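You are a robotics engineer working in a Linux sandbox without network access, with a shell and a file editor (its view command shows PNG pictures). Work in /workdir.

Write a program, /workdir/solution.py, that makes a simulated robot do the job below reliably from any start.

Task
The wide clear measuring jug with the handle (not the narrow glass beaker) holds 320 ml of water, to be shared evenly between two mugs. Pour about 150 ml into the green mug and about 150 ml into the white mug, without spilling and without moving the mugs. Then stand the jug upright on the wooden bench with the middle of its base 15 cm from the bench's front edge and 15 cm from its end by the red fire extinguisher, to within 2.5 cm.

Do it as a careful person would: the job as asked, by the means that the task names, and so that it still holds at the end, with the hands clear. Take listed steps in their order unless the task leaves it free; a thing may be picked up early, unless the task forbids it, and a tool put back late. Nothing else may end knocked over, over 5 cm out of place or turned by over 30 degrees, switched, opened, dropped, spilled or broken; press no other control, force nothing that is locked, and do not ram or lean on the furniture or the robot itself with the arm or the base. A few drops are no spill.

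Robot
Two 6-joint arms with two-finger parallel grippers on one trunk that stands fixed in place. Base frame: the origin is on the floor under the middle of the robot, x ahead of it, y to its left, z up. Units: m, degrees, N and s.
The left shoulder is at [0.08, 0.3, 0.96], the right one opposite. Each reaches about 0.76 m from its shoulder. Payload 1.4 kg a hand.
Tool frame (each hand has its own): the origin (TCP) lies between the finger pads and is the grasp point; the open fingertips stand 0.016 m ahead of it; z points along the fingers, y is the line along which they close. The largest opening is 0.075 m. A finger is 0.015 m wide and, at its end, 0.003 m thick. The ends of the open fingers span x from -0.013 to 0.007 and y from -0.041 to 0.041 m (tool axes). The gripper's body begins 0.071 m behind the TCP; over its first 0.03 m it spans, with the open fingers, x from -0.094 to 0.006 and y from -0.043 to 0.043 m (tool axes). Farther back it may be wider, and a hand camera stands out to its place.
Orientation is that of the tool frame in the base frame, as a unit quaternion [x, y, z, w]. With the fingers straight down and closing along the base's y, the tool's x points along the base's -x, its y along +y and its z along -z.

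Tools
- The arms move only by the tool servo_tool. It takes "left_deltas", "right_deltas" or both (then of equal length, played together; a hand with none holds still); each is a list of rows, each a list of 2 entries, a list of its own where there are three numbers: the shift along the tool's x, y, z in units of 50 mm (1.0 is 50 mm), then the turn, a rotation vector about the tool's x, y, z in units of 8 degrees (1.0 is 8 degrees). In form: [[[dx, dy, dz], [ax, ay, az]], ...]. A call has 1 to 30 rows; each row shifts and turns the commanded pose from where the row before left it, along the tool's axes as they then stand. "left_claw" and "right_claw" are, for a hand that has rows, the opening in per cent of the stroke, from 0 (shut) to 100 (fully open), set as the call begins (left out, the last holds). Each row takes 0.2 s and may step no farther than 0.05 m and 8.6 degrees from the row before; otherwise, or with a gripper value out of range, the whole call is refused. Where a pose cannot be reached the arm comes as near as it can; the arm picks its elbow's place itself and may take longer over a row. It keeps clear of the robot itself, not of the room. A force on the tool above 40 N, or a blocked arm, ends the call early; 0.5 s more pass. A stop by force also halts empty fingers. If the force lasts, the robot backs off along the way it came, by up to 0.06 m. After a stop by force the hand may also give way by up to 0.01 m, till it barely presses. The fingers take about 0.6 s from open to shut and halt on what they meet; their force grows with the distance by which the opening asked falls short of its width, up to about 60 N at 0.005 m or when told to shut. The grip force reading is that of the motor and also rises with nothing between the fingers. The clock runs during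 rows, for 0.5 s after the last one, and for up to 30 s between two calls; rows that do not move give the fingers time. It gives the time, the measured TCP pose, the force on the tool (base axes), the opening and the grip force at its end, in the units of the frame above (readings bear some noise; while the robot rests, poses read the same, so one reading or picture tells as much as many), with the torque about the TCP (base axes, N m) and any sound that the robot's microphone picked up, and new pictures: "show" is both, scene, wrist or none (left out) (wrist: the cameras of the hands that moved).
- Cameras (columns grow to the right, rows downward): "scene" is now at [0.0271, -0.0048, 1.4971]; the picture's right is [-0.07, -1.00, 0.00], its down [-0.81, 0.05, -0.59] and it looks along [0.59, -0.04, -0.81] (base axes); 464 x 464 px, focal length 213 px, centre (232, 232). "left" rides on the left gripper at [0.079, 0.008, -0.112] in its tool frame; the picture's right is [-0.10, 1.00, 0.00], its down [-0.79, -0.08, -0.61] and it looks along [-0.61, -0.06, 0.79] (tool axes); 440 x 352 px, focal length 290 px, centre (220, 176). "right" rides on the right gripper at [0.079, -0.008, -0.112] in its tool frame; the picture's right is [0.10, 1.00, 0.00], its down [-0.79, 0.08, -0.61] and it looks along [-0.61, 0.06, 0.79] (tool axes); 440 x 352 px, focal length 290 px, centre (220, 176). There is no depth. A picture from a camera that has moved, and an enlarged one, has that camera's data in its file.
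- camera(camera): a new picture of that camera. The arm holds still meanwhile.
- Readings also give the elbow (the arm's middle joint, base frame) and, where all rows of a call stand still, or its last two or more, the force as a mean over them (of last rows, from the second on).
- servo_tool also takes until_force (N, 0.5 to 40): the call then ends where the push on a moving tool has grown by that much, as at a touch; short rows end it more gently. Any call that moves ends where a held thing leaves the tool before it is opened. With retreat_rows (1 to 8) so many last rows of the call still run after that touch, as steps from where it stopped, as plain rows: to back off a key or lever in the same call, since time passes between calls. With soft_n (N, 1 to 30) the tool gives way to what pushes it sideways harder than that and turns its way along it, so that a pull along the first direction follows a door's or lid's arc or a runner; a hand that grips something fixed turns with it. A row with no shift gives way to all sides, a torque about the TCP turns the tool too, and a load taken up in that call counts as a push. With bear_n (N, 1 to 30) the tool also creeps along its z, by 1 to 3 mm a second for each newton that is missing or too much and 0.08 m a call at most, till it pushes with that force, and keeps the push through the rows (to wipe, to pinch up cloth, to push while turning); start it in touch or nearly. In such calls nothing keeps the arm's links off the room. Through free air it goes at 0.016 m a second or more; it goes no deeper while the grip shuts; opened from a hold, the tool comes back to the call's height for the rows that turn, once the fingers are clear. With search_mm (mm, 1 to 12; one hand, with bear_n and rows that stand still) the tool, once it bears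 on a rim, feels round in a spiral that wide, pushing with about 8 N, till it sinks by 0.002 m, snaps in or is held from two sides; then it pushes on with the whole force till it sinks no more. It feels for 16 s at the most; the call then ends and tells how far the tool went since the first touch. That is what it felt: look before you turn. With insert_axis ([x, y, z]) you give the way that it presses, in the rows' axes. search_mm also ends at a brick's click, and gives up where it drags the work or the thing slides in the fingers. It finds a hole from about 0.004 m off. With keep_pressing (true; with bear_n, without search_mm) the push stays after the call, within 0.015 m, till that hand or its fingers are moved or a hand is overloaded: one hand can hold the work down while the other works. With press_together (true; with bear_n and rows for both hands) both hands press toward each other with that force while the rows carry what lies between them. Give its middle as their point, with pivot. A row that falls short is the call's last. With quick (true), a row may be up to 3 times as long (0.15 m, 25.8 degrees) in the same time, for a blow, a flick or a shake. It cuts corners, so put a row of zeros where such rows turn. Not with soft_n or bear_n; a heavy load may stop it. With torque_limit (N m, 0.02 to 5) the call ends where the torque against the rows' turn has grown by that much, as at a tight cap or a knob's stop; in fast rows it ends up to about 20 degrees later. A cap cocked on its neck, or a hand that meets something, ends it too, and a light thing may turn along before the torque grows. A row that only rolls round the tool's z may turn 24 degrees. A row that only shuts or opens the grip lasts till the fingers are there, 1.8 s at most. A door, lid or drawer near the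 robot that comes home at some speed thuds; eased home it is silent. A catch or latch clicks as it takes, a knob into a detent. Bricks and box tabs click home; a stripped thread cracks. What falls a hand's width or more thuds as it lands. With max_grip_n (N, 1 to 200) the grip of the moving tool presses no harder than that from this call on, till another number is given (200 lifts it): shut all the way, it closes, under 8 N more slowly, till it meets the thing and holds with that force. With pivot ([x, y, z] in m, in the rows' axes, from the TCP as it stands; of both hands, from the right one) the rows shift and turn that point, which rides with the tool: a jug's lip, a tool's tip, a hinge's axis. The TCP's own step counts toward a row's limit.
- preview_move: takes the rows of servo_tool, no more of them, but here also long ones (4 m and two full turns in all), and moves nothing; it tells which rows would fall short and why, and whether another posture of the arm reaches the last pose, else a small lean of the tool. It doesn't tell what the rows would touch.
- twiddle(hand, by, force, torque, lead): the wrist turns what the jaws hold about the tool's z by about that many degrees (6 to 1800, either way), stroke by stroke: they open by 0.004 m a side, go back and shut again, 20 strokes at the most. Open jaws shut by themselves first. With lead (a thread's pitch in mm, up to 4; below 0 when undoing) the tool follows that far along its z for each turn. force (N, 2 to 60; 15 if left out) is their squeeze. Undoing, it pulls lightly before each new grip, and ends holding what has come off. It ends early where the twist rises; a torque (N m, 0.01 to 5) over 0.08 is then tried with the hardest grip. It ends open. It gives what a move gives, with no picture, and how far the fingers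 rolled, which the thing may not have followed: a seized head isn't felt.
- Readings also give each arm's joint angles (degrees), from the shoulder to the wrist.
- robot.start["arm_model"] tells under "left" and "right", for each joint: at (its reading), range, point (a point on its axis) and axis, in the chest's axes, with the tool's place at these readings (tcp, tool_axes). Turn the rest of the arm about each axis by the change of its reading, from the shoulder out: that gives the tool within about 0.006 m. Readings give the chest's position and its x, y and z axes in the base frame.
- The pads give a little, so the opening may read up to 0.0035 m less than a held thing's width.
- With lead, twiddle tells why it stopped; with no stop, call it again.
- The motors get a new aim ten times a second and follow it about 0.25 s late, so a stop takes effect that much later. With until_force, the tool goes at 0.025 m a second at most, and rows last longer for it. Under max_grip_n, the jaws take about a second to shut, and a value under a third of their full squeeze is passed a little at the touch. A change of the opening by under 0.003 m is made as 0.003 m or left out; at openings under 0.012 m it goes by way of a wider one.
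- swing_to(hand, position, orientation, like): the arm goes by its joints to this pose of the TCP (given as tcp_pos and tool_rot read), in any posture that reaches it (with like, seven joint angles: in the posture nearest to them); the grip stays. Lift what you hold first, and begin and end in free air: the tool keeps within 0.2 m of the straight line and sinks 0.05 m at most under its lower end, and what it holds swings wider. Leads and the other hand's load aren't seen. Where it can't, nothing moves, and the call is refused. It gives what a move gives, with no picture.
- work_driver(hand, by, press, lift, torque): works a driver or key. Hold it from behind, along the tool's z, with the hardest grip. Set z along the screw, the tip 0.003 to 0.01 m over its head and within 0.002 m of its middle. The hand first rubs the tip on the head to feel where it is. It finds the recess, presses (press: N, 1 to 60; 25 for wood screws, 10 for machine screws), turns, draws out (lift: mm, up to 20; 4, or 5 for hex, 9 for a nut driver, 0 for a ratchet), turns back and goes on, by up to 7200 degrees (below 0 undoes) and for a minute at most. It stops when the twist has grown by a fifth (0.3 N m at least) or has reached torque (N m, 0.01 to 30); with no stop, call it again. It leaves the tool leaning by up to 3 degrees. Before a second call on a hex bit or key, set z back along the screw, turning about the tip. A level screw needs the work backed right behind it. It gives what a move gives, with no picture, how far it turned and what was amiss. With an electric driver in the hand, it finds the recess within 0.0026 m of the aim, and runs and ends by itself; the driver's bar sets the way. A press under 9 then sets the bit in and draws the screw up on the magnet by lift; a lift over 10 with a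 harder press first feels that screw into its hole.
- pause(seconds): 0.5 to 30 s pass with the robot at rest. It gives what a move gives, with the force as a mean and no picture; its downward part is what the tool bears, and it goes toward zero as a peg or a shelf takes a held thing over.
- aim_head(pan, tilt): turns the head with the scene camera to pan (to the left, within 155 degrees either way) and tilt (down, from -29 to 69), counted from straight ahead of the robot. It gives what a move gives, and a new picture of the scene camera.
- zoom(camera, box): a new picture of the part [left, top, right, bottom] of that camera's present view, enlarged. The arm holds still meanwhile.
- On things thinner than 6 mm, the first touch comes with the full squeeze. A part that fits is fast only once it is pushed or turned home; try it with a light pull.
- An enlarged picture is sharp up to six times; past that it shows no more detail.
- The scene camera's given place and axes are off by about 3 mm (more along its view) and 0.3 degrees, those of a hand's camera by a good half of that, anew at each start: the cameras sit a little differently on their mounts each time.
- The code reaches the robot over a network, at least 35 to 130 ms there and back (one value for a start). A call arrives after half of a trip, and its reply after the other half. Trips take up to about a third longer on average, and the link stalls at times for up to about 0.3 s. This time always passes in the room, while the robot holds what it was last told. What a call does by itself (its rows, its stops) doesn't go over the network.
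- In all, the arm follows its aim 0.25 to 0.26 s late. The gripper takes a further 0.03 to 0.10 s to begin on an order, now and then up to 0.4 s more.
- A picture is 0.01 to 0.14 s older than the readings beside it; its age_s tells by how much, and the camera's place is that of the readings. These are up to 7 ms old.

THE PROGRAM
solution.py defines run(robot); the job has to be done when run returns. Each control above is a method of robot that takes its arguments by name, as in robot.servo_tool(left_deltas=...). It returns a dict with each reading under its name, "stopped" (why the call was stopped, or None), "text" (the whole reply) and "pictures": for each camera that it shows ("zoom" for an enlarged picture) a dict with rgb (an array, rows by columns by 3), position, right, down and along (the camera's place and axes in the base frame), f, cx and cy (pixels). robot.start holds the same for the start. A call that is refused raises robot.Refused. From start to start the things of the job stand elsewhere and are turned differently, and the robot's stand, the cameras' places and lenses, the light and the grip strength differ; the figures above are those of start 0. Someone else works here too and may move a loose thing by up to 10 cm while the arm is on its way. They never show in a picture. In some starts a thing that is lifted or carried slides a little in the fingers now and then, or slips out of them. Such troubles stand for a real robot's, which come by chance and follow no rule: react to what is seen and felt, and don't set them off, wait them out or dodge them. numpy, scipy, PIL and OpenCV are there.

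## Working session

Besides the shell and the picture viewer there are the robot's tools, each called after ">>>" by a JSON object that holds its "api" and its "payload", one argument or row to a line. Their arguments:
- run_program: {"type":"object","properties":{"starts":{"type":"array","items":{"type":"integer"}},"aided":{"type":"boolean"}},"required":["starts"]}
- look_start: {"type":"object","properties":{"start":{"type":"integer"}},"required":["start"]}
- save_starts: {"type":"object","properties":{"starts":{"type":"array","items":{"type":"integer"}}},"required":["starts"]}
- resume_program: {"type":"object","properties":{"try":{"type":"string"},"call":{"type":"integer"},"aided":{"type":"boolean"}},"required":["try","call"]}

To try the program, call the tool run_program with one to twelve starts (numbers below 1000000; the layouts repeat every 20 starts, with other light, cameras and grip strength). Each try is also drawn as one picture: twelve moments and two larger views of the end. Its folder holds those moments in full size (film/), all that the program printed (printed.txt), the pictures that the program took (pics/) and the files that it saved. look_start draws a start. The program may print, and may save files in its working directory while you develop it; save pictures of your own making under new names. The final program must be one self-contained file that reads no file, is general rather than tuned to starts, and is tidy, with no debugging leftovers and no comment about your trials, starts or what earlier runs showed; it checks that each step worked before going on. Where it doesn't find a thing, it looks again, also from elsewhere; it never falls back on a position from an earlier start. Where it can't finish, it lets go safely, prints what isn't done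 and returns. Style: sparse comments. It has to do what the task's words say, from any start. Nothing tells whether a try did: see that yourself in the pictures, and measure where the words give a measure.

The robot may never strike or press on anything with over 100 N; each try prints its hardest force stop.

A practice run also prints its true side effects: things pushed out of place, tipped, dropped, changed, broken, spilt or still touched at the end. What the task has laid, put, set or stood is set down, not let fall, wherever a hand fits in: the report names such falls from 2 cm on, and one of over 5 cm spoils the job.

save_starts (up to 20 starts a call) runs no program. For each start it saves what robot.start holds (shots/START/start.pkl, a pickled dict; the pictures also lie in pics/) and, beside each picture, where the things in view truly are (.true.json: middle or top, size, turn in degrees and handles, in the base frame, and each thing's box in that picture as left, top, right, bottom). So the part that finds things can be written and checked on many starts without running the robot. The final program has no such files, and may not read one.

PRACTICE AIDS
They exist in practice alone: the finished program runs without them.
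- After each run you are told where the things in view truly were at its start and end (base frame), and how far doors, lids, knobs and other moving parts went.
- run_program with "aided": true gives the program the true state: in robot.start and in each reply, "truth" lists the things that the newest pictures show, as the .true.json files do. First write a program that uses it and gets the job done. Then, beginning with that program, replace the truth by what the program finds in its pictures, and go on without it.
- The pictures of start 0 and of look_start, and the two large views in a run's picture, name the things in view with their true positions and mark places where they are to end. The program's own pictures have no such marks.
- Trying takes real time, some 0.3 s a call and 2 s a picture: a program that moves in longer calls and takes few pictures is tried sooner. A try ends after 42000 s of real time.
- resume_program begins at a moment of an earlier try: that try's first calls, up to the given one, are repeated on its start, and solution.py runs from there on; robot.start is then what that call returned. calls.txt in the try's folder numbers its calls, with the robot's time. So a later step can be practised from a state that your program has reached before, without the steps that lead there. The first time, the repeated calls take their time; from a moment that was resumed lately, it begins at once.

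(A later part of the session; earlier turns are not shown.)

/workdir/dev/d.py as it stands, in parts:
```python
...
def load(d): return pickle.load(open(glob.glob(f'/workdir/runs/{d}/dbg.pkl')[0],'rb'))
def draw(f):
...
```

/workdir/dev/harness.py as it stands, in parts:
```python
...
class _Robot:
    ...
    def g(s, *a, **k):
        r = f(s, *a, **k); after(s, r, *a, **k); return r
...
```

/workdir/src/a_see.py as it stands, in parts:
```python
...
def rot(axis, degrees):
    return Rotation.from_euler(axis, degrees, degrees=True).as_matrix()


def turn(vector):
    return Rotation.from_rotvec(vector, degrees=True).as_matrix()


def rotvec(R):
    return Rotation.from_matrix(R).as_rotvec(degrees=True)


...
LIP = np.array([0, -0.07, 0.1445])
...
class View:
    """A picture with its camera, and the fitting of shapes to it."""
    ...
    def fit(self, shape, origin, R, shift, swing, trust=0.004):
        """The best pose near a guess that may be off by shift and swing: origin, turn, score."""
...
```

```bash
cd /workdir; ls runs | tail -40; cat dev/harness.py; cat dev/extra.py; cat dev/h2.py; cat dev/d.py
```

```text
012_start23
012_start24
012_start25
012_start26
012_start27
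012_start28
012_start29
012_start30
012_start31
013_start29
014_start29
015_start29
016_start22
017_start24
017_start25
017_start26
017_start28
017_start29
017_start30
017_start33
017_start36
018_start123457
018_start12347
018_start332
018_start40100
018_start4015
018_start5221
018_start598
018_start650011
018_start77342
018_start88874
018_start903
018_start999999
019_start5221
020_start5221
021_start2014
021_start3018
021_start6206
021_start7010
021_start8801


# ======== dev harness
import pickle as _pk, time as _tm, traceback as _tb
np.set_printoptions(precision=1, suppress=True, linewidth=200)
_LOG, _FITS, _OUT, _ST, _JOB, _W, _HAND = [], [], open('dbg.txt', 'w'), {'time': 0, 'truth': None, 'n': 0}, [], [], []
def _say(*a):
    print('%3d %6.1f' % (_ST['n'], _ST['time']), *a, file=_OUT, flush=True)
class _Robot:
    def __init__(s, r): s._r, s.start, s.Refused = r, r.start, r.Refused
    def __getattr__(s, name):
        def call(**k):
            r = getattr(s._r, name)(**k); _ST['n'] += 1; _ST['time'] = r.get('time', _ST['time'])
            if r.get('pictures') and r.get('truth'): _ST['truth'] = r['truth']
            _LOG.append((name, k, {a: b for a, b in r.items() if a not in ('arm_model', 'pictures')}))
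            if r.get('stopped'): _say('STOPPED', r['stopped']); print('STOPPED', _ST['n'], r['stopped'][:60])
            for l in r.get('text', '').splitlines():
                if any(w in l.lower() for w in ('sound', 'short', 'heard', 'thud', 'click', 'reach')): _say('TEXT', l[:200])
            return r
        return call
def _wrap(cls, name, after):
    f = getattr(cls, name)
    def g(s, *a, **k):
        r = f(s, *a, **k); after(s, r, *a, **k); return r
    setattr(cls, name, g)
def _pic(v): return dict(rgb=np.uint8(v.rgb), position=v.position, right=v.axes[0], down=v.axes[1], along=v.axes[2], f=v.f, cx=v.centre[0], cy=v.centre[1])
def _fit(v, r, shape, origin, R, *a):
    import sys
    who = [sys._getframe(i).f_code.co_name for i in (2, 3, 4)]
    T = _ST['truth'] or []; tr = ''
    if shape is jug_lines:
        j = [o for o in T if o['name'] == 'measuring jug']
        if j: tr = 'TRUE dc %s tilt %s' % ((r[0] + r[1] @ [0, .0153, .0725] - j[0]['centre']) * 1000, j[0]['tilt'])
    _say('FIT', '<'.join(who), shape.__name__[:3], 'score %.2f' % r[2], 'at', r[0] * 1000, 'moved', (r[0] + r[1] @ LIP - origin - R @ LIP) * 1000, rotvec(r[1] @ R.T), 'tilt %.1f yaw %.1f' % (tilt_of(r[1]), yaw_of(r[1])), tr)
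    _FITS.append(dict(n=_ST['n'], who=who, shape=shape.__name__, pic=_pic(v), guess=(origin, R), args=a, fit=r, truth=T))
def _hand(arm, tag):
    v = View(arm.robot.camera(camera=arm.side)['pictures'][arm.side])
    _HAND.append(dict(n=_ST['n'], tag=tag, side=arm.side, pic=_pic(v), pose=arm.pose, hold=arm.hold, width=arm.width))
def _follow(arm, r, poses, **k):
    x = ''
    if arm.hold:
        o, R = arm.jug(); x = 'tilt %.1f base z %.0f' % (tilt_of(R), (o[2] - _JOB[0].bench) * 1000)
        if tilt_of(R) > 20:
            m = min(_JOB[0].mugs.values(), key=lambda m: np.linalg.norm((m - o - R @ LIP)[:2])); x += ' lip %s' % ((o + R @ LIP - m - MUG_HEIGHT * UP) * 1000)
        x += ' lead %.0f' % (np.linalg.norm(arm.lead[:3]) * 1000)
    _say(arm.side, len(poses), 'err', (arm.p - poses[-1][0]) * 1000, rotvec(arm.R @ poses[-1][1].T), 'w %.4f' % arm.width, x)
    if k.get('claw') == 0: _hand(arm, 'grip')
_wrap(View, 'fit', _fit); _wrap(Arm, 'play', _follow)
_wrap(Job, '__init__', lambda s, r, *a: _JOB.append(s))
_wrap(Job, 'hand_error', lambda s, r, *a: _say('HANDERR', r[:3] * 1000, r[3:]))
_wrap(View, 'water_in', lambda s, r, *a: (_say('WATER', r), _W.append(r and round(r))))
_wrap(Job, 'find_goal', lambda s, r: _say('GOAL', s.goal * 1000))
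_wrap(Job, 'tip', lambda s, r, c, rem: (_W.append('%s%.0f' % (c[0], rem)), _say('TIP', c, rem), _hand(s.left, 'tip')))
_wrap(Job, 'insist', lambda s, r, arm: _hand(arm, 'sight'))
_run = run
def run(robot):
    r = _Robot(robot); _ST['truth'] = robot.start.get('truth'); t = _tm.process_time()
    try:
        _run(r)
    except Exception:
        _tb.print_exc(); _say(_tb.format_exc())
    try:
        j = _JOB[0]
        v = j.look(np.mean(list(j.mugs.values()), 0) + [0, -.03, 0], .2)
        _FITS.append(dict(n=_ST['n'], who=['puddle'], pic=dict(rgb=np.uint8(v.rgb))))
        print('WATERS', *_W); print('FINAL', [round(j.find_mug(c).water_in(j.mugs[c]) or 0) for c in ('green', 'white')], 'time', _ST['time'], 'widths', *[round(h['width'] * 1e4) for h in _HAND])
    except Exception:
        _tb.print_exc()
    _pk.dump(dict(log=_LOG, fits=_FITS, hand=_HAND, start={a: b for a, b in robot.start.items() if a != 'pictures'}), open('dbg.pkl', 'wb'))

# ---- forced rare paths
_pp = Job.pouring_pose
def _lean(s, colour, tilt, gap):
    L, p, R = _pp(s, colour, tilt, gap)
    if colour == 'white':
        R = R @ rot('z', 11); p = s.lip_place(colour, R, gap)
    return L, p, R
Job.pouring_pose = _lean
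_pour = Job.pour
def _pour2(s):
    if s.due == ['white'] and not _ST.get('back'):
        _ST['back'] = 1; was = s.stand[0]; s.put_back(); s.find_jug(); print('PUT BACK off', round(apart(was, s.stand[0]) * 1000), 'yaw', round(yaw_of(s.stand[1])))
    else: _pour(s)
Job.pour = _pour2
_del = Job.deliver
def _del2(s):
    goal = s.goal
    if not _ST.get('off'): _ST['off'] = 1; s.goal = goal + [-0.025, 0.012, 0]
    try: _del(s)
    finally: s.goal = goal
Job.deliver = _del2
import sys,json,glob;sys.path[:0]=['/workdir/dev','/workdir/src']
from d import *
np.set_printoptions(precision=1,suppress=True,linewidth=200)
def tool(a,p): return rot('z',a)@rot('y',p+90)
ims=[]
for run in sorted(glob.glob('runs/'+sys.argv[1])):
    D=pickle.load(open(run+'/dbg.pkl','rb'));print(run)
    o,R=None,None
    for h in D['hand']:
        if h['side']!='left': continue
        p,Rt=h['pose'];v=View(h['pic'])
        if o is None: R=tool(0,10).T;o=-R@[.002,.0955,.089]
        f=v.fit(jug_lines,p+Rt@o,Rt@R,.004,2.5,.01);o,R=Rt.T@(f[0]-p),Rt.T@f[1];T=R.T
        print(h['n'],h['tag'],'w %.4f'%h['width'],'%.2f'%f[2],'tcp in jug',-T@o*1000,rotvec(T@tool(0,10).T))
        ims.append(draw(dict(pic=h['pic'],fit=f,shape='jug_lines',n=h['n'])))
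sheet(ims,int(sys.argv[2]),float(sys.argv[3]))
import sys,pickle,glob;sys.path[:0]=['/workdir/dev','/workdir/src']
from a_see import *;from sh import sheet
def load(d): return pickle.load(open(glob.glob(f'/workdir/runs/{d}/dbg.pkl')[0],'rb'))
def draw(f):
    im=f['pic']['rgb'].copy()
    if 'fit' in f:
        v=View(f['pic']);O,R,sc=f['fit']
        for kind,P,w in globals()[f['shape']]((R.T@(v.position-O))[None]):
            c=dict(bright=(0,255,0),red=(0,255,255),edge=(255,255,0),dark=(255,0,255),step=(255,0,0))[kind]
            for u,w in v.project(O+P.reshape(-1,3)[::3 if kind=='red' else 1]@R.T)-.5: cv2.circle(im,(int(u*16),int(w*16)),10,c,-1,cv2.LINE_AA,4)
        cv2.putText(im,'%d %.2f'%(f['n'],sc),(4,16),0,.55,(255,255,0),1,cv2.LINE_AA)
    return im
if __name__=='__main__':
    ims=[];sel=sys.argv[2].split(',')
    for d in sorted(x for p in sys.argv[1].split(',') for x in glob.glob('/workdir/runs/'+p)):
        d=d.split('/')[-1]
        for f in load(d)['fits']:
            if str(f['n']) in sel and f['who'][0]!='puddle' or any(s in '<'.join(f['who']) for s in sel if not s.isdigit()):
                im=draw(f);cv2.putText(im,d,(200,16),0,.55,(255,255,0),1,cv2.LINE_AA);ims.append(im)
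    sheet(ims,int(sys.argv[3]) if len(sys.argv)>3 else 4,float(sys.argv[4]) if len(sys.argv)>4 else 1)
```

```bash
cd /workdir && cat runs/021_start7010/dbg.txt | sed -n 70,175p | cut -c1-230
```

```text
 75  161.2 left 5 err [ 0.2 -0.   3.6] [ 0.2 -0.8  0.1] w 0.0296 
 76  162.3 left 2 err [ 0.4  0.4 -0.3] [ 0.1  0.  -0. ] w 0.0296 
 77  164.1 left 6 err [0.2 0.  0.8] [-0.1 -0.2  0.1] w 0.0175 
 78  166.3 left 7 err [ 1.3 -1.5  1.7] [-0.6  0.1 -0. ] w 0.0097 
 80  170.0 left 15 err [-3.  -0.9 -1.5] [-0.5 -0.1  0.1] w 0.0097 tilt 0.5 base z 55 lead 47
 81  170.0 FIT sight<<lambda><search jug score 1.32 at [648.9 240.9 914.9] moved [ 1.7 -0.2 -6.4] [ 1.8  0.3 -0.6] tilt 1.3 yaw 0.3 
 83  175.3 left 9 err [ 5.4  0.3 -1.1] [-0.  -0.  -0.3] w 0.0094 tilt 1.3 base z 125 lead 47
 84  175.3 FIT finder<search<find_mug mug score 0.87 at [607.3  82.7 862.6] moved [-0.1  0.1  0.1] [-0.  0.  0.] tilt 0.0 yaw 0.0 
 85  175.3 FIT finder<search<find_mug mug score 0.95 at [651.8 -51.4 865.9] moved [ 0.  -0.1 -0. ] [-0. -0. -0.] tilt 0.0 yaw -0.0 
 86  185.6 left 29 err [ 5. -2. 11.] [ 1.5 -0.9  0.1] w 0.0094 tilt 57.0 base z 172 lip [ 7.2 25.5 96.4] lead 36
 87  185.6 FIT sight<<lambda><search jug score 0.26 at [ 702.1  131.3 1058.4] moved [12.4  2.  28. ] [-1.7  2.2  2.3] tilt 54.8 yaw -9.9 
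 87  185.6 FIT sight<<lambda><search jug score 0.34 at [ 702.6  150.7 1022. ] moved [30.2 26.8 21. ] [-14.7  -9.5  11.5] tilt 46.0 yaw 2.8 
 89  190.9 FIT sight<<lambda><search jug score 0.16 at [ 699.8  126.8 1034.9] moved [ 4.9 -3.  -7.5] [ 2.2 -0.5  0.8] tilt 59.3 yaw -12.1 
 89  190.9 FIT sight<<lambda><search jug score 0.37 at [ 660.8  149.2 1049.3] moved [-7.3 25.3 49.3] [-14.9  -9.5  13.2] tilt 45.6 yaw 4.5 
 91  196.0 FIT sight<<lambda><search jug score 0.16 at [ 707.9  123.6 1033.4] moved [  8.4  -5.4 -12.9] [ 3.3 -1.7 -0.8] tilt 60.7 yaw -14.0 
 91  196.0 FIT sight<<lambda><search jug score 0.27 at [ 705.9  167.7 1059.1] moved [12.  37.6 15.8] [ 0.7 -8.   2. ] tilt 60.4 yaw -11.1 
 93  203.6 left 9 err [ 0.  -4.8 -6.1] [0.9 0.3 0.1] w 0.0094 tilt 43.2 base z 186 lip [  7.1  21.5 147.8] lead 43
 94  203.6 FIT finder<search<find_mug mug score 0.86 at [607.6  82.8 862.3] moved [ 0.3  0.  -0.2] [-0.  0. -0.] tilt 0.0 yaw -0.0 
 95  203.6 FIT finder<search<find_mug mug score 0.94 at [651.9 -51.4 865.8] moved [ 0.1  0.1 -0.1] [-0. -0.  0.] tilt 0.0 yaw 0.0 
 96  209.5 left 8 err [ 3.9  3.3 -3.3] [-0.9  0.6 -0.2] w 0.0094 tilt 54.4 base z 157 lip [ 3.  27.2 88.8] lead 46
 97  209.5 FIT sight<<lambda><search jug score 0.30 at [ 687.3  133.6 1025.8] moved [21.6  2.6 15.9] [-3.4  5.3  8.9] tilt 49.9 yaw -3.0 
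 97  209.5 FIT sight<<lambda><search jug score 0.63 at [ 676.8  150.8 1016.6] moved [40.  18.7 -1.1] [-0.5 12.3 18.2] tilt 52.8 yaw 5.9 
 99  209.5 FIT finder<search<find_mug mug score 0.95 at [651.7 -51.3 866. ] moved [-0.2  0.   0.2] [-0. -0.  0.] tilt 0.0 yaw 0.0 
100  218.6 left 13 err [ 3.5 -5.5 -4.9] [-0.3  0.9  0. ] w 0.0094 tilt 59.1 base z 151 lip [ 2.7 19.1 69.5] lead 52
101  218.6 FIT sight<<lambda><search jug score 1.04 at [ 689.2  118.7 1016.7] moved [ 1.8 -5.4  1.1] [-0.6 -3.1  2.1] tilt 59.4 yaw -10.8 
103  218.6 FIT finder<search<find_mug mug score 0.94 at [651.6 -51.3 866.1] moved [-0.1  0.   0.1] [-0. -0.  0.] tilt 0.0 yaw 0.0 
104  229.6 left 30 err [-4.7  0.2 14.7] [-0.1 -3.3 -0. ] w 0.0094 tilt 71.4 base z 184 lip [ 3.8 25.  69.1] lead 37
104  229.6 TIP white 15.796749225233356
107  233.3 FIT finder<search<find_mug mug score 0.93 at [651.7 -51.3 866. ] moved [ 0.1 -0.  -0.1] [-0. -0. -0.] tilt 0.0 yaw -0.0 
107  233.3 WATER 140.46846152363352
108  240.8 left 25 err [-2.8  4.  15.5] [ 0.4 -1.6 -0.2] w 0.0094 tilt 1.7 base z 154 lead 21
109  243.8 left 12 err [-0.8  3.3  1.6] [ 0.2 -0.2 -0. ] w 0.0094 tilt 0.3 base z 101 lead 19
110  243.8 FIT sight<<lambda><search jug score 1.51 at [363.4  -4.5 968.2] moved [-20.5 -11.    0.4] [ 2.1 -0.3 -3.6] tilt 2.3 yaw -33.6 
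112  248.2 left 3 err [-3.3 -1.7  5.7] [ 0.4 -1.  -0.4] w 0.0094 tilt 1.1 base z 104 lead 13
113  248.2 FIT sight<<lambda><search jug score 1.49 at [375.5  -1.9 969. ] moved [-2.3 -0.5  1.1] [-0.2  0.  -0.3] tilt 1.0 yaw -30.7 
115  254.2 right 14 err [ 1.8  0.3 -0.2] [ 0.  -0.6  0.2] w 0.0601 
116  257.1 right 11 err [-2.3 -3.9 -1.1] [-0.6  0.4 -0.3] w 0.0601 
117  258.1 right 2 err [-0.6  0.1  0. ] [-0.   0.2  0.1] w 0.0601 
118  258.1 FIT hand_error<g<take_by_rim jug score 0.68 at [376.  -13.  954.4] moved [  6.5  -9.1 -12.4] [-0.8  2.2  0.3] tilt 1.4 yaw -30.4 
118  258.1 HANDERR [-8.2  8.2 10.2] [ 0.8 -2.2  0. ]
119  261.7 right 4 err [-0.9  1.6  0.5] [ 0.5 -0.2 -0.2] w 0.0601 
120  261.7 FIT hand_error<g<take_by_rim jug score 0.75 at [375.7 -13.2 956. ] moved [-0.6 -0.2  0.1] [ 0.1  0.3 -0.6] tilt 1.7 yaw -31.2 
120  261.7 HANDERR [-8.5  8.7 10.1] [ 0.8 -2.5  0. ]
121  265.5 right 6 err [0.6 0.2 2.2] [ 0.1 -0.4 -0.1] w 0.0601 
122  266.5 right 2 err [0.9 1.2 1.2] [ 0.  -0.   0.1] w 0.0601 
123  269.5 right 12 err [-0.2  0.1  4.4] [ 0.3 -0.2  0. ] w 0.0601 
124  270.5 right 2 err [ 0.5  0.1 -0.3] [ 0.  -0.   0.1] w 0.0601 
125  274.5 right 7 err [-1.5  2.9 -2.5] [0.  0.1 1.1] w 0.0074 
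127  276.8 right 8 err [-0.6 -0.1 10.4] [-1.7 -1.7  0.7] w 0.0070 tilt 3.0 base z 113 lead 14
128  279.0 left 8 err [-1.5  0.   5.9] [-0.2 -0.8 -0.5] w 0.0094 tilt 1.7 base z 110 lead 6
129  281.2 left 7 err [ 0.1  0.1 -0.1] [-0.1  0.1  0.1] w 0.0343 
130  284.2 left 12 err [1.9 0.3 2.4] [ 0.3 -0.2  0. ] w 0.0343 
131  287.0 left 11 err [-1.4  0.  -4.5] [0.2 0.9 0.1] w 0.0343 
132  287.0 FIT sight<<lambda><search jug score 1.21 at [379.   -5.1 975.4] moved [ 1.8 -0.7 -1.8] [ 0.8  0.5 -0.9] tilt 2.2 yaw -30.9 
134  291.1 right 3 err [-1.1 -6.4  3.3] [-1.4 -1.3 -0.7] w 0.0070 tilt 1.9 base z 126 lead 12
135  294.6 right 14 err [1.7 3.  0.6] [ 1.4  0.7 -0.1] w 0.0062 tilt 1.6 base z 127 lead 10
136  298.6 right 17 err [-3.8 -1.5  2. ] [0.4 0.2 0. ] w 0.0062 tilt 0.4 base z 62 lead 11
137  298.6 FIT sight<put_down<deliver jug score 1.27 at [ 622.6 -238.1  927.9] moved [-6.3 -5.7 -4.2] [ 1.6 -3.9 -2.1] tilt 4.2 yaw -65.6 
138  302.9 right 5 err [ 0.7 -0.4  0.8] [ 0.1  0.4 -0.4] w 0.0062 tilt 0.4 base z 26 lead 10
139  302.9 FIT sight<put_down<deliver jug score 1.17 at [ 660.8 -234.1  903.5] moved [ 2.7 -1.2 10.9] [ 0.1 -2.3  0.4] tilt 1.9 yaw -63.6 
140  306.8 right 4 err [ 2.6 -0.6 -2.1] [-0.1 -0.5  0.4] w 0.0062 tilt 0.6 base z 25 lead 11
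141  308.2 right 4 err [ 2.2 -0.5  3.9] [-0.1 -0.7  0. ] w 0.0062 tilt 0.7 base z 17 lead 7
142  309.6 right 4 err [ 2.5  0.  10.6] [ 0.  -1.9  0.1] w 0.0062 tilt 1.9 base z 15 lead 8
143  311.1 right 4 err [ 2.8 -0.2 11.7] [ 0.  -1.7  0.1] w 0.0062 tilt 1.7 base z 15 lead 19
144  312.4 right 4 err [ 2.8  0.  11.6] [ 0.  -1.8  0.1] w 0.0062 tilt 1.8 base z 14 lead 30
145  314.7 right 8 err [ 0.5 -2.   1. ] [-0.1  0.  -0.1] w 0.0062 tilt 1.8 base z 15 lead 2
146  316.9 right 7 err [0.1 0.5 0.4] [-0.  -0.1 -0. ] w 0.0331 
147  320.1 right 13 err [ 2.4  0.5 -8.1] [-0.1  0.5 -0.1] w 0.0331 
148  323.9 right 16 err [-2.2  0.8  7.3] [ 0.4 -0.9  0.1] w 0.0331 
149  323.9 FIT finder<search<find_jug jug score 1.35 at [ 648.8 -232.1  865.7] moved [-3.1  1.3  1.8] [ 0.1  0.2 -0.3] tilt 0.3 yaw -63.8 
150  329.7 right 12 err [ 0.  -1.3 -3.1] [-0.3 -0.1  0. ] w 0.0605 
151  332.5 right 11 err [-5.8 -0.8  0.1] [-0.1  0.7  0.1] w 0.0605 
152  333.6 right 2 err [0.5 0.6 0.3] [-0.2 -0.1  0.1] w 0.0605 
153  333.6 FIT hand_error<g<take_by_rim jug score 0.46 at [ 655.8 -235.2  846.8] moved [ 12.2  -1.5 -16.5] [-0.3  2.2 -0.9] tilt 2.2 yaw -64.7 
153  333.6 HANDERR [-14.8   2.2  13.9] [ 0.3 -2.2 -0. ]
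154  337.3 right 4 err [2.9 1.5 3.5] [ 0.1 -1.2 -0.2] w 0.0605 
155  338.3 right 2 err [0.6 0.7 1.2] [ 0.1  0.1 -0.2] w 0.0605 
156  338.3 FIT hand_error<g<take_by_rim jug score 0.47 at [ 657.8 -235.8  848.8] moved [ 0.3 -0.2 -0.2] [ 0.2 -0.3 -1.1] tilt 1.9 yaw -64.9 
156  338.3 HANDERR [-15.4   3.7  14.3] [ 0.  -1.9 -0. ]
157  342.4 right 6 err [-0.7 -0.2  1.4] [-0.2  0.1 -0. ] w 0.0605 
158  345.4 right 12 err [ 1.3 -0.2  4.2] [-0.2  0.1 -0. ] w 0.0605 
159  346.5 right 2 err [-0.   0.9 -7.8] [0.2 0.5 0.3] w 0.0605 
160  347.7 right 3 err [-0.1  0.2 -7.6] [0.1 0.5 0.1] w 0.0605 
161  351.5 right 7 err [ 0.1 -0.2  0.9] [-0.1 -0.1 -0.2] w 0.0094 
163  354.4 right 11 err [-3.6 -2.9 -5.7] [-1.7 -0.1  0.1] w 0.0094 tilt 1.7 base z 19 lead 30
164  354.4 FIT sight<<lambda><search jug score 1.05 at [ 653.3 -242.6  881. ] moved [ 5.3 -6.8 -3.9] [ 1.5 -0.8 -1.5] tilt 0.9 yaw -65.2 
166  358.7 right 4 err [-0.3  1.4 17.2] [-0.2 -2.  -0.2] w 0.0094 tilt 2.0 base z 77 lead 14
167  358.7 FIT sight<put_down<deliver jug score 1.09 at [ 645.5 -241.6  943.7] moved [-4.5  2.9  3.7] [-0.2  0.3  0.1] tilt 1.7 yaw -65.3 
168  363.4 right 6 err [-1.7 -0.7 -0.1] [-0.1  0.7 -0. ] w 0.0094 tilt 0.7 base z 25 lead 15
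169  363.4 FIT sight<put_down<deliver jug score 1.12 at [ 693.2 -247.2  912.3] moved [ 8.7 -1.  18.5] [-0.  -4.1 -0.1] tilt 3.4 yaw -65.4 
170  368.4 right 6 err [ 2.6 -0.5 -5.7] [ 0.1 -0.1  0.1] w 0.0094 tilt 0.1 base z 31 lead 19
171  369.9 right 4 err [ 4.8 -0.2 15. ] [ 0.1 -2.2  0.2] w 0.0094 tilt 2.2 base z 34 lead 4
172  371.3 right 4 err [ 1.  -0.1  6.1] [ 0.1 -0.8  0.1] w 0.0094 tilt 0.8 base z 28 lead 3
173  372.7 right 4 err [4.7 0.5 9.7] [ 0.2 -2.   0.1] w 0.0094 tilt 2.0 base z 25 lead 13
174  374.1 right 4 err [ 4.8  0.  11.6] [ 0.2 -1.8  0.1] w 0.0094 tilt 1.8 base z 25 lead 26
175  376.3 right 8 err [-0.1  0.3  1. ] [-0.  -0.4  0.1] w 0.0094 tilt 2.2 base z 26 lead 1
176  378.5 right 7 err [ 0.  -0.1 -0.2] [-0.1  0.  -0. ] w 0.0335 
177  381.7 right 13 err [  2.2   0.7 -12.3] [-0.   1.1  0.1] w 0.0335 
178  385.6 right 16 err [-2.7 -0.8 10.6] [ 0.2 -0.4 -0.2] w 0.0335 
179  385.6 FIT finder<search<find_jug jug score 1.30 at [ 666.6 -243.6  865.1] moved [-10.    1.3   1.2] [0.1 0.2 0.2] tilt 0.2 yaw -65.1 
181  385.6 FIT finder<search<find_mug mug score 0.87 at [607.3  82.6 862.5] moved [-0.2 -0.1  0.2] [-0.  0.  0.] tilt 0.0 yaw 0.0 
181  385.6 WATER 147.20325077476664
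182  385.6 FIT finder<search<find_mug mug score 0.94 at [651.9 -51.4 865.8] moved [ 0.2 -0.1 -0.2] [-0. -0. -0.] tilt 0.0 yaw -0.0 
182  385.6 WATER 140.46846152363352
```

```bash
cd /workdir && timeout 550 python3 dev/h2.py '021_*' 8 0.5
```

```text
runs/021_start2014
30 grip w 0.0097 0.45 tcp in jug [ 2.1 94.2 95.4] [0.2 0.6 1.7]
33 sight w 0.0097 0.54 tcp in jug [-1.  94.1 96.5] [-0.6  2.5  3.6]
39 sight w 0.0097 0.56 tcp in jug [-0.2 94.1 93. ] [-2.   0.7  3.7]
43 sight w 0.0097 0.52 tcp in jug [-2.3 94.  91. ] [-2.2 -0.4  4.3]
46 tip w 0.0097 0.52 tcp in jug [-1.6 94.1 90.8] [-2.4 -0.5  4. ]
50 tip w 0.0097 0.55 tcp in jug [-0.6 94.1 91.9] [-2.1  0.1  3.8]
85 grip w 0.0097 0.53 tcp in jug [ 0.2 93.7 92.7] [-0.6  0.6  1.6]
88 sight w 0.0097 0.53 tcp in jug [ 0.7 93.4 93.3] [-0.7  0.5  2.5]
94 sight w 0.0097 0.57 tcp in jug [ 1.6 94.7 93.2] [-2.   2.6  2.6]
98 sight w 0.0097 0.49 tcp in jug [-0.1 94.8 93.8] [-1.6  2.2  3.3]
101 tip w 0.0097 0.47 tcp in jug [ 2.4 94.3 91.1] [-2.5  1.   2.4]
105 tip w 0.0097 0.41 tcp in jug [ 2.6 94.5 91. ] [-2.5  1.   2.3]
111 sight w 0.0097 0.67 tcp in jug [ 2.7 93.8 94.2] [-1.   0.7  2.2]
114 sight w 0.0097 0.42 tcp in jug [-0.6 93.5 94.9] [-0.7  2.3  3.4]
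runs/021_start3018
29 grip w 0.0099 0.54 tcp in jug [ 3.  93.5 92.7] [-0.7 -0.2 -0.1]
32 sight w 0.0099 0.56 tcp in jug [ 2.  93.2 92.9] [-2.1 -2.   2.4]
38 sight w 0.0099 0.54 tcp in jug [ 1.6 93.6 91.9] [-2.6 -2.4  2.6]
42 sight w 0.0099 0.51 tcp in jug [ 2.  94.2 92.1] [-2.6 -3.   2.8]
45 tip w 0.0096 0.54 tcp in jug [ 1.9 93.7 92. ] [-2.4 -3.1  2.5]
49 tip w 0.0096 0.52 tcp in jug [ 2.  93.7 91.7] [-2.4 -3.2  2.3]
82 grip w 0.0099 0.53 tcp in jug [ 1.  93.5 89.7] [-1.8 -1.3  1. ]
85 sight w 0.0096 0.16 tcp in jug [ 3.6 92.4 88. ] [-0.8 -1.8 -0. ]
91 sight w 0.0096 0.17 tcp in jug [ 3.2 94.9 85.2] [-2.1 -0.3  0.7]
95 sight w 0.0096 0.15 tcp in jug [-0.  93.9 85.5] [-2.7 -0.7  2.3]
98 tip w 0.0094 0.15 tcp in jug [ 0.2 93.5 85. ] [-2.8 -2.4  3. ]
104 sight w 0.0094 0.19 tcp in jug [ 1.8 93.  87.7] [-0.7 -2.3  0.2]
107 sight w 0.0094 0.24 tcp in jug [ 0.  92.6 88.9] [-0.  -5.6 -2.1]
runs/021_start6206
28 grip w 0.0092 0.61 tcp in jug [ 5.2 95.5 89.2] [-0.4 -1.3 -2.1]
31 sight w 0.0097 0.21 tcp in jug [ 2.4 95.1 85.3] [-0.5 -4.5 -2.6]
37 sight w 0.0097 0.23 tcp in jug [-4.4 95.7 84.1] [-0.4 -4.2 -0.4]
41 sight w 0.0097 0.23 tcp in jug [-7.6 96.6 80.6] [ 0.4 -4.3  0.3]
44 tip w 0.0097 0.25 tcp in jug [-6.9 96.2 82.2] [ 0.4 -5.5 -0.6]
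48 tip w 0.0097 0.23 tcp in jug [-6.1 96.4 82.6] [ 0.9 -6.  -0.9]
63 sight w 0.0097 0.18 tcp in jug [-2.4 96.1 79.6] [ 0.6 -4.7 -1.2]
67 sight w 0.0095 0.20 tcp in jug [ 2.3 95.7 82.3] [-0.3 -4.5 -1.9]
70 tip w 0.0095 0.22 tcp in jug [-0.8 95.4 86.9] [ 1.5 -3.3  0.8]
76 sight w 0.0092 0.23 tcp in jug [-2.  96.7 89.9] [-0.1 -4.2 -0.8]
79 sight w 0.0092 0.29 tcp in jug [-3.4 97.4 94.7] [-0.7 -3.8 -2.3]
runs/021_start7010
28 grip w 0.0097 0.56 tcp in jug [ 1.6 94.5 93.8] [-0.7 -0.3 -1.9]
31 sight w 0.0097 0.61 tcp in jug [ 0.8 94.4 92.9] [-1.6 -0.4 -1.6]
37 sight w 0.0097 0.59 tcp in jug [ 2.2 94.4 90.7] [-3.  -1.2 -1.9]
41 sight w 0.0097 0.57 tcp in jug [ 2.3 95.  90.5] [-3.3 -1.1 -1.9]
44 tip w 0.0097 0.61 tcp in jug [ 0.9 94.8 90.2] [-2.8 -1.8 -1.6]
48 tip w 0.0094 0.57 tcp in jug [ 1.7 94.5 90.3] [-2.8 -1.5 -1.9]
79 grip w 0.0097 0.59 tcp in jug [ 2.3 94.3 90.3] [-1.  -1.2 -1.2]
82 sight w 0.0097 0.63 tcp in jug [ 3.9 93.7 92.2] [-1.1 -0.7 -1.7]
98 sight w 0.0094 0.19 tcp in jug [ 0.1 95.7 91.6] [-1.2 -0.3  1.3]
102 sight w 0.0094 0.18 tcp in jug [-1.8 95.6 98.8] [-0.6 -0.3  0.9]
105 tip w 0.0094 0.15 tcp in jug [-2.8 95.5 98.3] [-0.9  0.2  1.7]
111 sight w 0.0094 0.18 tcp in jug [ -7.4  95.6 101.4] [-1.6 -1.   1.6]
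114 sight w 0.0094 0.25 tcp in jug [ -8.2  96.  107.4] [-1.2 -2.2 -0.1]
runs/021_start8801
28 grip w 0.0108 0.70 tcp in jug [ 0.6 93.3 97. ] [ 2.   1.7 -0.2]
31 sight w 0.0099 0.70 tcp in jug [-1.2 93.2 95.7] [-0.8 -0.8  5.1]
37 sight w 0.0096 0.72 tcp in jug [-4.6 93.7 95.4] [-2.7 -5.4  3.8]
41 sight w 0.0096 0.64 tcp in jug [-4.3 94.1 95.3] [-2.9 -5.4  3.6]
44 tip w 0.0096 0.72 tcp in jug [ -8.5  93.8 100.8] [-1.8 -6.9  3.7]
48 tip w 0.0096 0.71 tcp in jug [ -8.1  94.  100.7] [-1.8 -6.8  3.7]
80 grip w 0.0093 0.22 tcp in jug [ -9.4  97.1 100.8] [-4.5 -5.7  5.2]
83 sight w 0.0093 0.34 tcp in jug [  4.5  95.  112.2] [-2.4 -2.1 -0.8]
89 sight w 0.0090 0.36 tcp in jug [  9.   97.9 116.5] [-2.  -1.7 -2.1]
93 sight w 0.0090 0.45 tcp in jug [ 11.5  94.3 125.9] [ 1.4 -0.3 -0.8]
96 tip w 0.0087 0.50 tcp in jug [ 16.4  92.8 128.3] [ 2.4  0.2 -2.2]
102 sight w 0.0084 0.38 tcp in jug [ 21.5  92.8 127.6] [ 2.2 -0.8 -2.8]
105 sight w 0.0084 0.41 tcp in jug [ 22.3  93.2 129.3] [ 2.6  0.3 -2.4]
```

```bash
cd /workdir && nproc && cat > dev/h3.py <<'E'
import sys,json,glob,time;sys.path[:0]=['/workdir/dev','/workdir/src']
from d import *
from multiprocessing import Pool
cv2.setNumThreads(1)
np.set_printoptions(precision=0,suppress=True,linewidth=200)
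def tool(a,p): return rot('z',a)@rot('y',p+90)
def one(run):
    D=pickle.load(open(run+'/dbg.pkl','rb'));out=[run];ims=[]
    for h in D['hand']:
        if h['side']!='left': continue
        p,Rt=h['pose'];v=View(h['pic'])
        best=None
        for a in (0,-10,10,-20,20,-30,30):
            R=tool(0,10+a).T;o=-R@[.002,.0945,.092]
            f=v.fit(jug_lines,p+Rt@o,Rt@R,.005,3,.01)
            if best is None or f[2]>best[2]: best=f
        f=best;o,R=Rt.T@(f[0]-p),Rt.T@f[1];T=R.T
        out.append('   %3d %-5s w %.4f %.2f %s %s'%(h['n'],h['tag'],h['width'],f[2],-T@o*1000,rotvec(T@tool(0,10).T)))
        ims.append(draw(dict(pic=h['pic'],fit=f,shape='jug_lines',n=h['n'])))
    return '\n'.join(out),ims
if __name__=='__main__':
    runs=sorted(x for p in sys.argv[1].split(',') for x in glob.glob('runs/'+p));ims=[]
    with Pool(4) as P:
        for t,i in P.imap(one,runs): print(t,flush=True);ims+=i
    pickle.dump(ims,open('/tmp/h3.pkl','wb'))
E
time OMP_NUM_THREADS=1 timeout 570 python3 dev/h3.py '021_*'
```

```text
2
runs/021_start2014
    30 grip  w 0.0097 0.47 [ 0. 95. 99.] [0. 4. 2.]
    33 sight w 0.0097 0.55 [-2. 94. 97.] [-1.  3.  4.]
    39 sight w 0.0097 0.56 [ 1. 94. 91.] [-2. -1.  3.]
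    43 sight w 0.0097 0.53 [-0. 94. 90.] [-2. -2.  4.]
    46 tip   w 0.0097 0.52 [-1. 94. 91.] [-2. -1.  4.]
    50 tip   w 0.0097 0.55 [-0. 94. 92.] [-2.  0.  4.]
    85 grip  w 0.0097 0.54 [-2. 94. 97.] [1. 4. 2.]
    88 sight w 0.0097 0.53 [-2. 94. 97.] [-0.  4.  3.]
    94 sight w 0.0097 0.57 [ 2. 95. 93.] [-2.  3.  2.]
    98 sight w 0.0097 0.49 [-0. 95. 94.] [-2.  2.  3.]
   101 tip   w 0.0097 0.46 [-1. 94. 90.] [-2. -0.  3.]
   105 tip   w 0.0097 0.41 [ 1. 95. 96.] [-1.  4.  3.]
   111 sight w 0.0097 0.68 [ 1. 94. 96.] [-1.  3.  3.]
   114 sight w 0.0097 0.42 [-1. 94. 95.] [-1.  2.  3.]
runs/021_start3018
    29 grip  w 0.0099 0.54 [ 3. 93. 93.] [-1.  0. -0.]
    32 sight w 0.0099 0.56 [-2. 94. 97.] [-1.  0.  3.]
    38 sight w 0.0099 0.55 [ 2. 94. 92.] [-3. -2.  3.]
    42 sight w 0.0099 0.51 [ 2. 94. 92.] [-3. -3.  3.]
    45 tip   w 0.0096 0.53 [ 2. 94. 92.] [-2. -3.  3.]
    49 tip   w 0.0096 0.52 [ 1. 94. 92.] [-2. -2.  2.]
    82 grip  w 0.0099 0.53 [ 3. 93. 93.] [-1. -0.  0.]
    85 sight w 0.0096 0.62 [-2. 95. 95.] [ -3. -15.  -3.]
    91 sight w 0.0096 0.44 [-2. 95. 97.] [ -2. -14.  -3.]
    95 sight w 0.0096 0.47 [ 0. 94. 96.] [ -3. -16.  -3.]
    98 tip   w 0.0094 0.49 [-2. 94. 95.] [ -3. -18.  -3.]
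   104 sight w 0.0094 0.63 [ 2. 93. 95.] [ -4. -17.  -4.]
   107 sight w 0.0094 0.63 [ 1. 93. 95.] [ -4. -17.  -3.]
runs/021_start6206
    28 grip  w 0.0092 0.61 [ 5. 95. 89.] [-0. -1. -2.]
    31 sight w 0.0097 0.53 [-3. 97. 92.] [ -3. -14.  -2.]
    37 sight w 0.0097 0.58 [ 1. 96. 90.] [ -4. -16.  -3.]
    41 sight w 0.0097 0.54 [ 2. 96. 90.] [ -4. -16.  -3.]
    44 tip   w 0.0097 0.62 [ 2. 96. 93.] [ -3. -14.  -4.]
    48 tip   w 0.0097 0.59 [ 2. 96. 92.] [ -3. -17.  -4.]
    63 sight w 0.0097 0.39 [ -1.  97. 100.] [ -2. -15.  -1.]
    67 sight w 0.0095 0.45 [ 3. 96. 93.] [ -3. -21.  -3.]
    70 tip   w 0.0095 0.45 [ 1. 95. 95.] [ -2. -21.  -2.]
    76 sight w 0.0092 0.66 [-1. 97. 98.] [ -2. -23.  -2.]
    79 sight w 0.0092 0.69 [  5.  96. 100.] [ -1. -23.  -3.]
runs/021_start7010
    28 grip  w 0.0097 0.56 [ 2. 94. 94.] [-1. -0. -2.]
    31 sight w 0.0097 0.61 [ 1. 94. 93.] [-2. -0. -2.]
    37 sight w 0.0097 0.59 [ 2. 94. 91.] [-3. -1. -2.]
    41 sight w 0.0097 0.57 [ 2. 95. 90.] [-3. -1. -2.]
    44 tip   w 0.0097 0.61 [ 0. 95. 90.] [-3. -2. -1.]
    48 tip   w 0.0094 0.57 [-4. 95. 93.] [-2.  1. -0.]
    79 grip  w 0.0097 0.59 [ 4. 94. 92.] [-1. -1. -2.]
    82 sight w 0.0097 0.63 [ 4. 94. 92.] [-1. -1. -2.]
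    98 sight w 0.0094 0.59 [-2. 96. 99.] [ -5. -23.  -5.]
   102 sight w 0.0094 0.47 [ -5.  95. 100.] [ -4. -23.  -4.]
   105 tip   w 0.0094 0.49 [ -2.  94. 101.] [ -3. -24.  -4.]
   111 sight w 0.0094 0.70 [ -2.  96. 105.] [ -2. -24.  -5.]
   114 sight w 0.0094 0.60 [ -6.  95. 103.] [ -3. -24.  -3.]
runs/021_start8801
    28 grip  w 0.0108 0.71 [ 1. 93. 97.] [ 2.  2. -0.]
    31 sight w 0.0099 0.70 [-1. 93. 95.] [-1. -1.  5.]
    37 sight w 0.0096 0.72 [-5. 94. 95.] [-3. -6.  4.]
    41 sight w 0.0096 0.64 [-4. 94. 95.] [-3. -5.  4.]
    44 tip   w 0.0096 0.72 [ -8.  94. 101.] [-2. -7.  4.]
    48 tip   w 0.0096 0.71 [ -8.  94. 101.] [-2. -7.  4.]
    80 grip  w 0.0093 0.70 [ 4. 93. 91.] [-1. -1. -0.]
    83 sight w 0.0093 0.68 [ 2. 93. 85.] [-2. -3.  0.]
    89 sight w 0.0090 0.61 [ 6. 94. 86.] [-2. -6.  0.]
    93 sight w 0.0090 0.61 [ -7. 106. 111.] [ 2. 14.  1.]
    96 tip   w 0.0087 0.58 [ 9. 94. 86.] [-2. -7. -0.]
   102 sight w 0.0084 0.62 [ 9. 94. 88.] [-1. -8.  1.]
   105 sight w 0.0084 0.64 [-5. 95. 89.] [-1. -4.  5.]
real	5m52.092s
user	8m15.104s
sys	0m13.529s
```

```bash
cd /workdir && python3 dev/d.py '021_start7010' 81,87,97,101 4 0.75 && cp m.png m1.png && python3 dev/d.py '021_start6206' sight 5 0.6 && cp m.png m2.png; grep -n "sight\|TIP\|WATER\|STOP" runs/021_start6206/dbg.txt | cut -c1-200 | head -40
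```

```text
26: 30   53.5 FIT sight<<lambda><search jug score 1.26 at [566.5 223.2 915.4] moved [ 16.8  -1.  -15. ] [ 1.5 12.9  1.4] tilt 12.0 yaw 2.3 
31: 36   68.2 FIT sight<<lambda><search jug score 1.32 at [596.4 228.8 988.6] moved [0.9 0.  1.7] [-0.5 -1.  -0.4] tilt 36.2 yaw -13.2 
34: 40   74.3 FIT sight<<lambda><search jug score 1.23 at [591.3 239.9 972.6] moved [-2.2 -0.7  1. ] [ 0.2 -0.1 -0.1] tilt 45.2 yaw -13.3 
37: 43   85.3 TIP green 182
39: 46   89.0 WATER 119.30198102007226
41: 47   97.2 TIP green 172.59198102007227
43: 50  100.8 WATER 152.01381452557604
47: 54  113.1 FIT sight<put_down<put_back jug score 1.44 at [539.  219.9 931.7] moved [ 3.  -4.1 -2.2] [ 0.5  6.9 -1.2] tilt 5.9 yaw -1.2 
49: 56  117.6 FIT sight<put_down<put_back jug score 1.48 at [576.9 226.  890. ] moved [0.2 0.9 1. ] [0.1 0.1 0.2] tilt 1.7 yaw 0.3 
50: 57  121.3 STOPPED stopped in row 5 (left hand): the force on the tool passed its limit at 45 N (the readings are from after the stop); the commanded pose is now the measured one
55: 62  134.9 FIT sight<<lambda><search jug score 0.98 at [ 686.2   67.5 1015.6] moved [5.6 2.9 1.9] [-0.4 -0.4 -1.2] tilt 57.2 yaw -19.5 
58: 66  141.2 FIT sight<<lambda><search jug score 0.80 at [671.8  65.4 989.4] moved [-0.8 -0.2 -3.5] [ 0.4 -1.6  0.1] tilt 61.7 yaw -19.7 
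59: 66  141.2 FIT sight<<lambda><search jug score 0.80 at [671.1  65.5 989.8] moved [-0.9 -0.2 -3. ] [ 0.3 -1.9  0.4] tilt 61.7 yaw -19.5 
62: 69  154.1 TIP white 10.986185474423962
64: 72  157.8 WATER 143.35479977411916
67: 75  168.2 FIT sight<<lambda><search jug score 1.39 at [364.5   6.5 971. ] moved [-3.  -1.3 -0.8] [ 2.6  4.7 -2.4] tilt 5.2 yaw -32.9 
69: 78  172.2 FIT sight<<lambda><search jug score 1.41 at [379.6  -1.  974.3] moved [-0.7  0.7  1.5] [ 0.1 -0.2 -0.3] tilt 0.6 yaw -29.9 
88: 97  210.8 FIT sight<<lambda><search jug score 1.23 at [381.4  -7.1 978.3] moved [-1.2 -0.7 -3.1] [-0.3  0.1 -1.3] tilt 2.5 yaw -30.7 
92:102  221.3 FIT sight<put_down<deliver jug score 1.23 at [ 559.4 -229.3  927.3] moved [1.  1.3 0. ] [ 2.2 -0.8  0.5] tilt 2.9 yaw -64.4 
94:104  225.6 FIT sight<put_down<deliver jug score 1.22 at [ 596.  -242.   891.2] moved [ 0.2 -2.9  0.2] [-0.1  0.1  0.5] tilt 0.1 yaw -64.2 
118:127  272.1 FIT sight<<lambda><search jug score 1.11 at [ 588.9 -241.7  884.4] moved [ 2.7 -3.9 -3.7] [ 1.1 -0.3  0.7] tilt 0.8 yaw -64.1 
120:130  276.3 FIT sight<put_down<deliver jug score 1.18 at [ 591.8 -247.9  943.1] moved [-2.2  2.7  2.4] [-0.2  0.1  0.2] tilt 1.7 yaw -64.3 
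122:132  281.0 FIT sight<put_down<deliver jug score 1.24 at [ 626.1 -249.6  885.2] moved [ 3.6 -0.2 -7.3] [ 0.3 -2.7 -0.6] tilt 1.7 yaw -64.5 
131:141  297.9 WATER 151.05170177541416
133:142  297.9 WATER 143.35479977411916
```

View /workdir/m1.png

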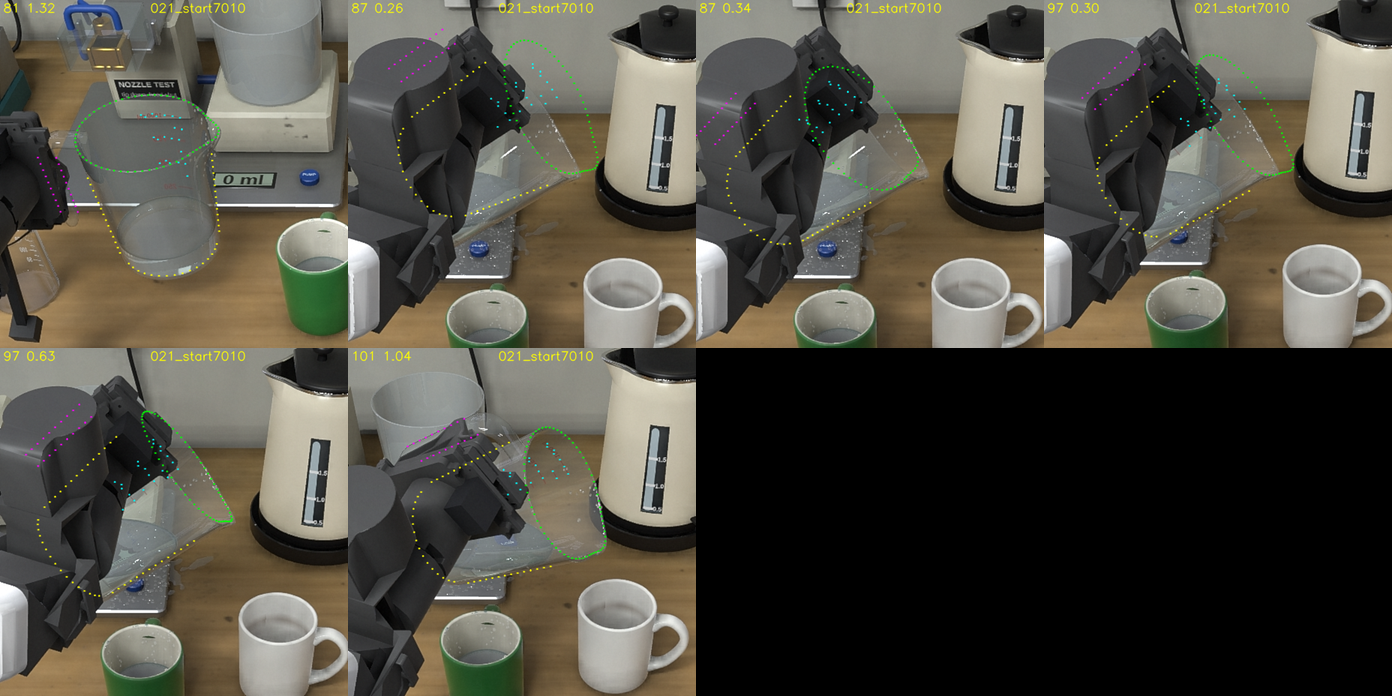

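```bash
cd /workdir && cat > dev/s1.py <<'E'
import sys,time;sys.path[:0]=['/workdir/dev','/workdir/src']
from d import *
np.set_printoptions(precision=1,suppress=True,linewidth=200)
D=load('021_start6206')
for i in (54,55,56,57,58):
    n,k,r=D['log'][i]; print(i+1,n,r.get('left_ft_force'),r.get('left_ft_torque'),r.get('left_tcp_pos'), np.degrees(np.arcsin(-Rotation.from_quat(r['left_tool_rot']).as_matrix()[2,2])) if 'left_tool_rot' in r else '')
D=load('021_start7010');seen=set()
for f in D['fits']:
    if f['n'] in (87,89,91,97) and f['n'] not in seen:
        seen.add(f['n'])
        r=[x[2] for x in D['log'][:f['n']] if 'left_tcp_pos' in x[2]][-1]
        p=np.array(r['left_tcp_pos']);Rt=Rotation.from_quat(r['left_tool_rot']).as_matrix()
        v=View(f['pic']);o,R=f['guess']
        for a in (0,16,-16):
            t=time.time();s=turn(a*Rt[:,1]);g=v.fit(jug_lines,p+s@(o-p),s@R,.015,6)
            print(f['n'],a,'%.2f'%g[2],(g[0]+g[1]@LIP-o-R@LIP)*1000,rotvec(R.T@g[1]),'%.1fs'%(time.time()-t))
E
python3 dev/s1.py
```

```text
55 servo_tool [-14.1, 0.0, 7.5] [0.36, 2.45, -0.08] [0.5912, 0.3228, 0.978] -8.128613485543859
56 zoom None None None 
57 servo_tool [-1.7, 0.4, 3.7] [0.18, 0.88, 0.08] [0.5897, 0.3217, 0.9657] -5.049819683418883
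58 servo_tool [0.3, -0.4, -5.8] [0.27, -0.1, -0.03] [0.5969, 0.3231, 1.0575] -3.341864311537541
59 zoom None None None 
87 0 0.40 [41.6 20.2  3.2] [-1.5 22.   1.1] 5.3s
87 16 0.44 [36.9 16.2 -2.8] [ 4.6 24.6  2.8] 1.2s
87 -16 0.28 [-1.3 41.9 20.5] [ 2.8 -3.3  5.7] 1.0s
89 0 0.37 [-7.2 25.3 49.1] [-10.2   5.6  18.6] 4.6s
89 16 0.44 [46.9 16.8 -6.8] [ 1.2 23.9  0.6] 2.1s
89 -16 0.26 [-50.8  23.8 -30.5] [ -4.  -14.6  -6.7] 1.7s
91 0 0.27 [11.7 37.6 16. ] [ 2.7 -2.9  7.2] 5.1s
91 16 0.56 [ 84.5  15.3 -28.2] [ 9.3 29.9  2.1] 1.6s
91 -16 0.27 [12.  37.6 15.8] [ 2.7 -2.9  7.2] 1.6s
97 0 0.62 [39.8 18.6 -0.9] [-0.4 21.9  1.5] 4.2s
97 16 0.62 [39.4 18.6 -0.8] [-0.3 21.9  1.3] 1.6s
97 -16 0.30 [-45.3  12.5 -23.9] [-10.6 -22.9  -1. ] 1.3s
```

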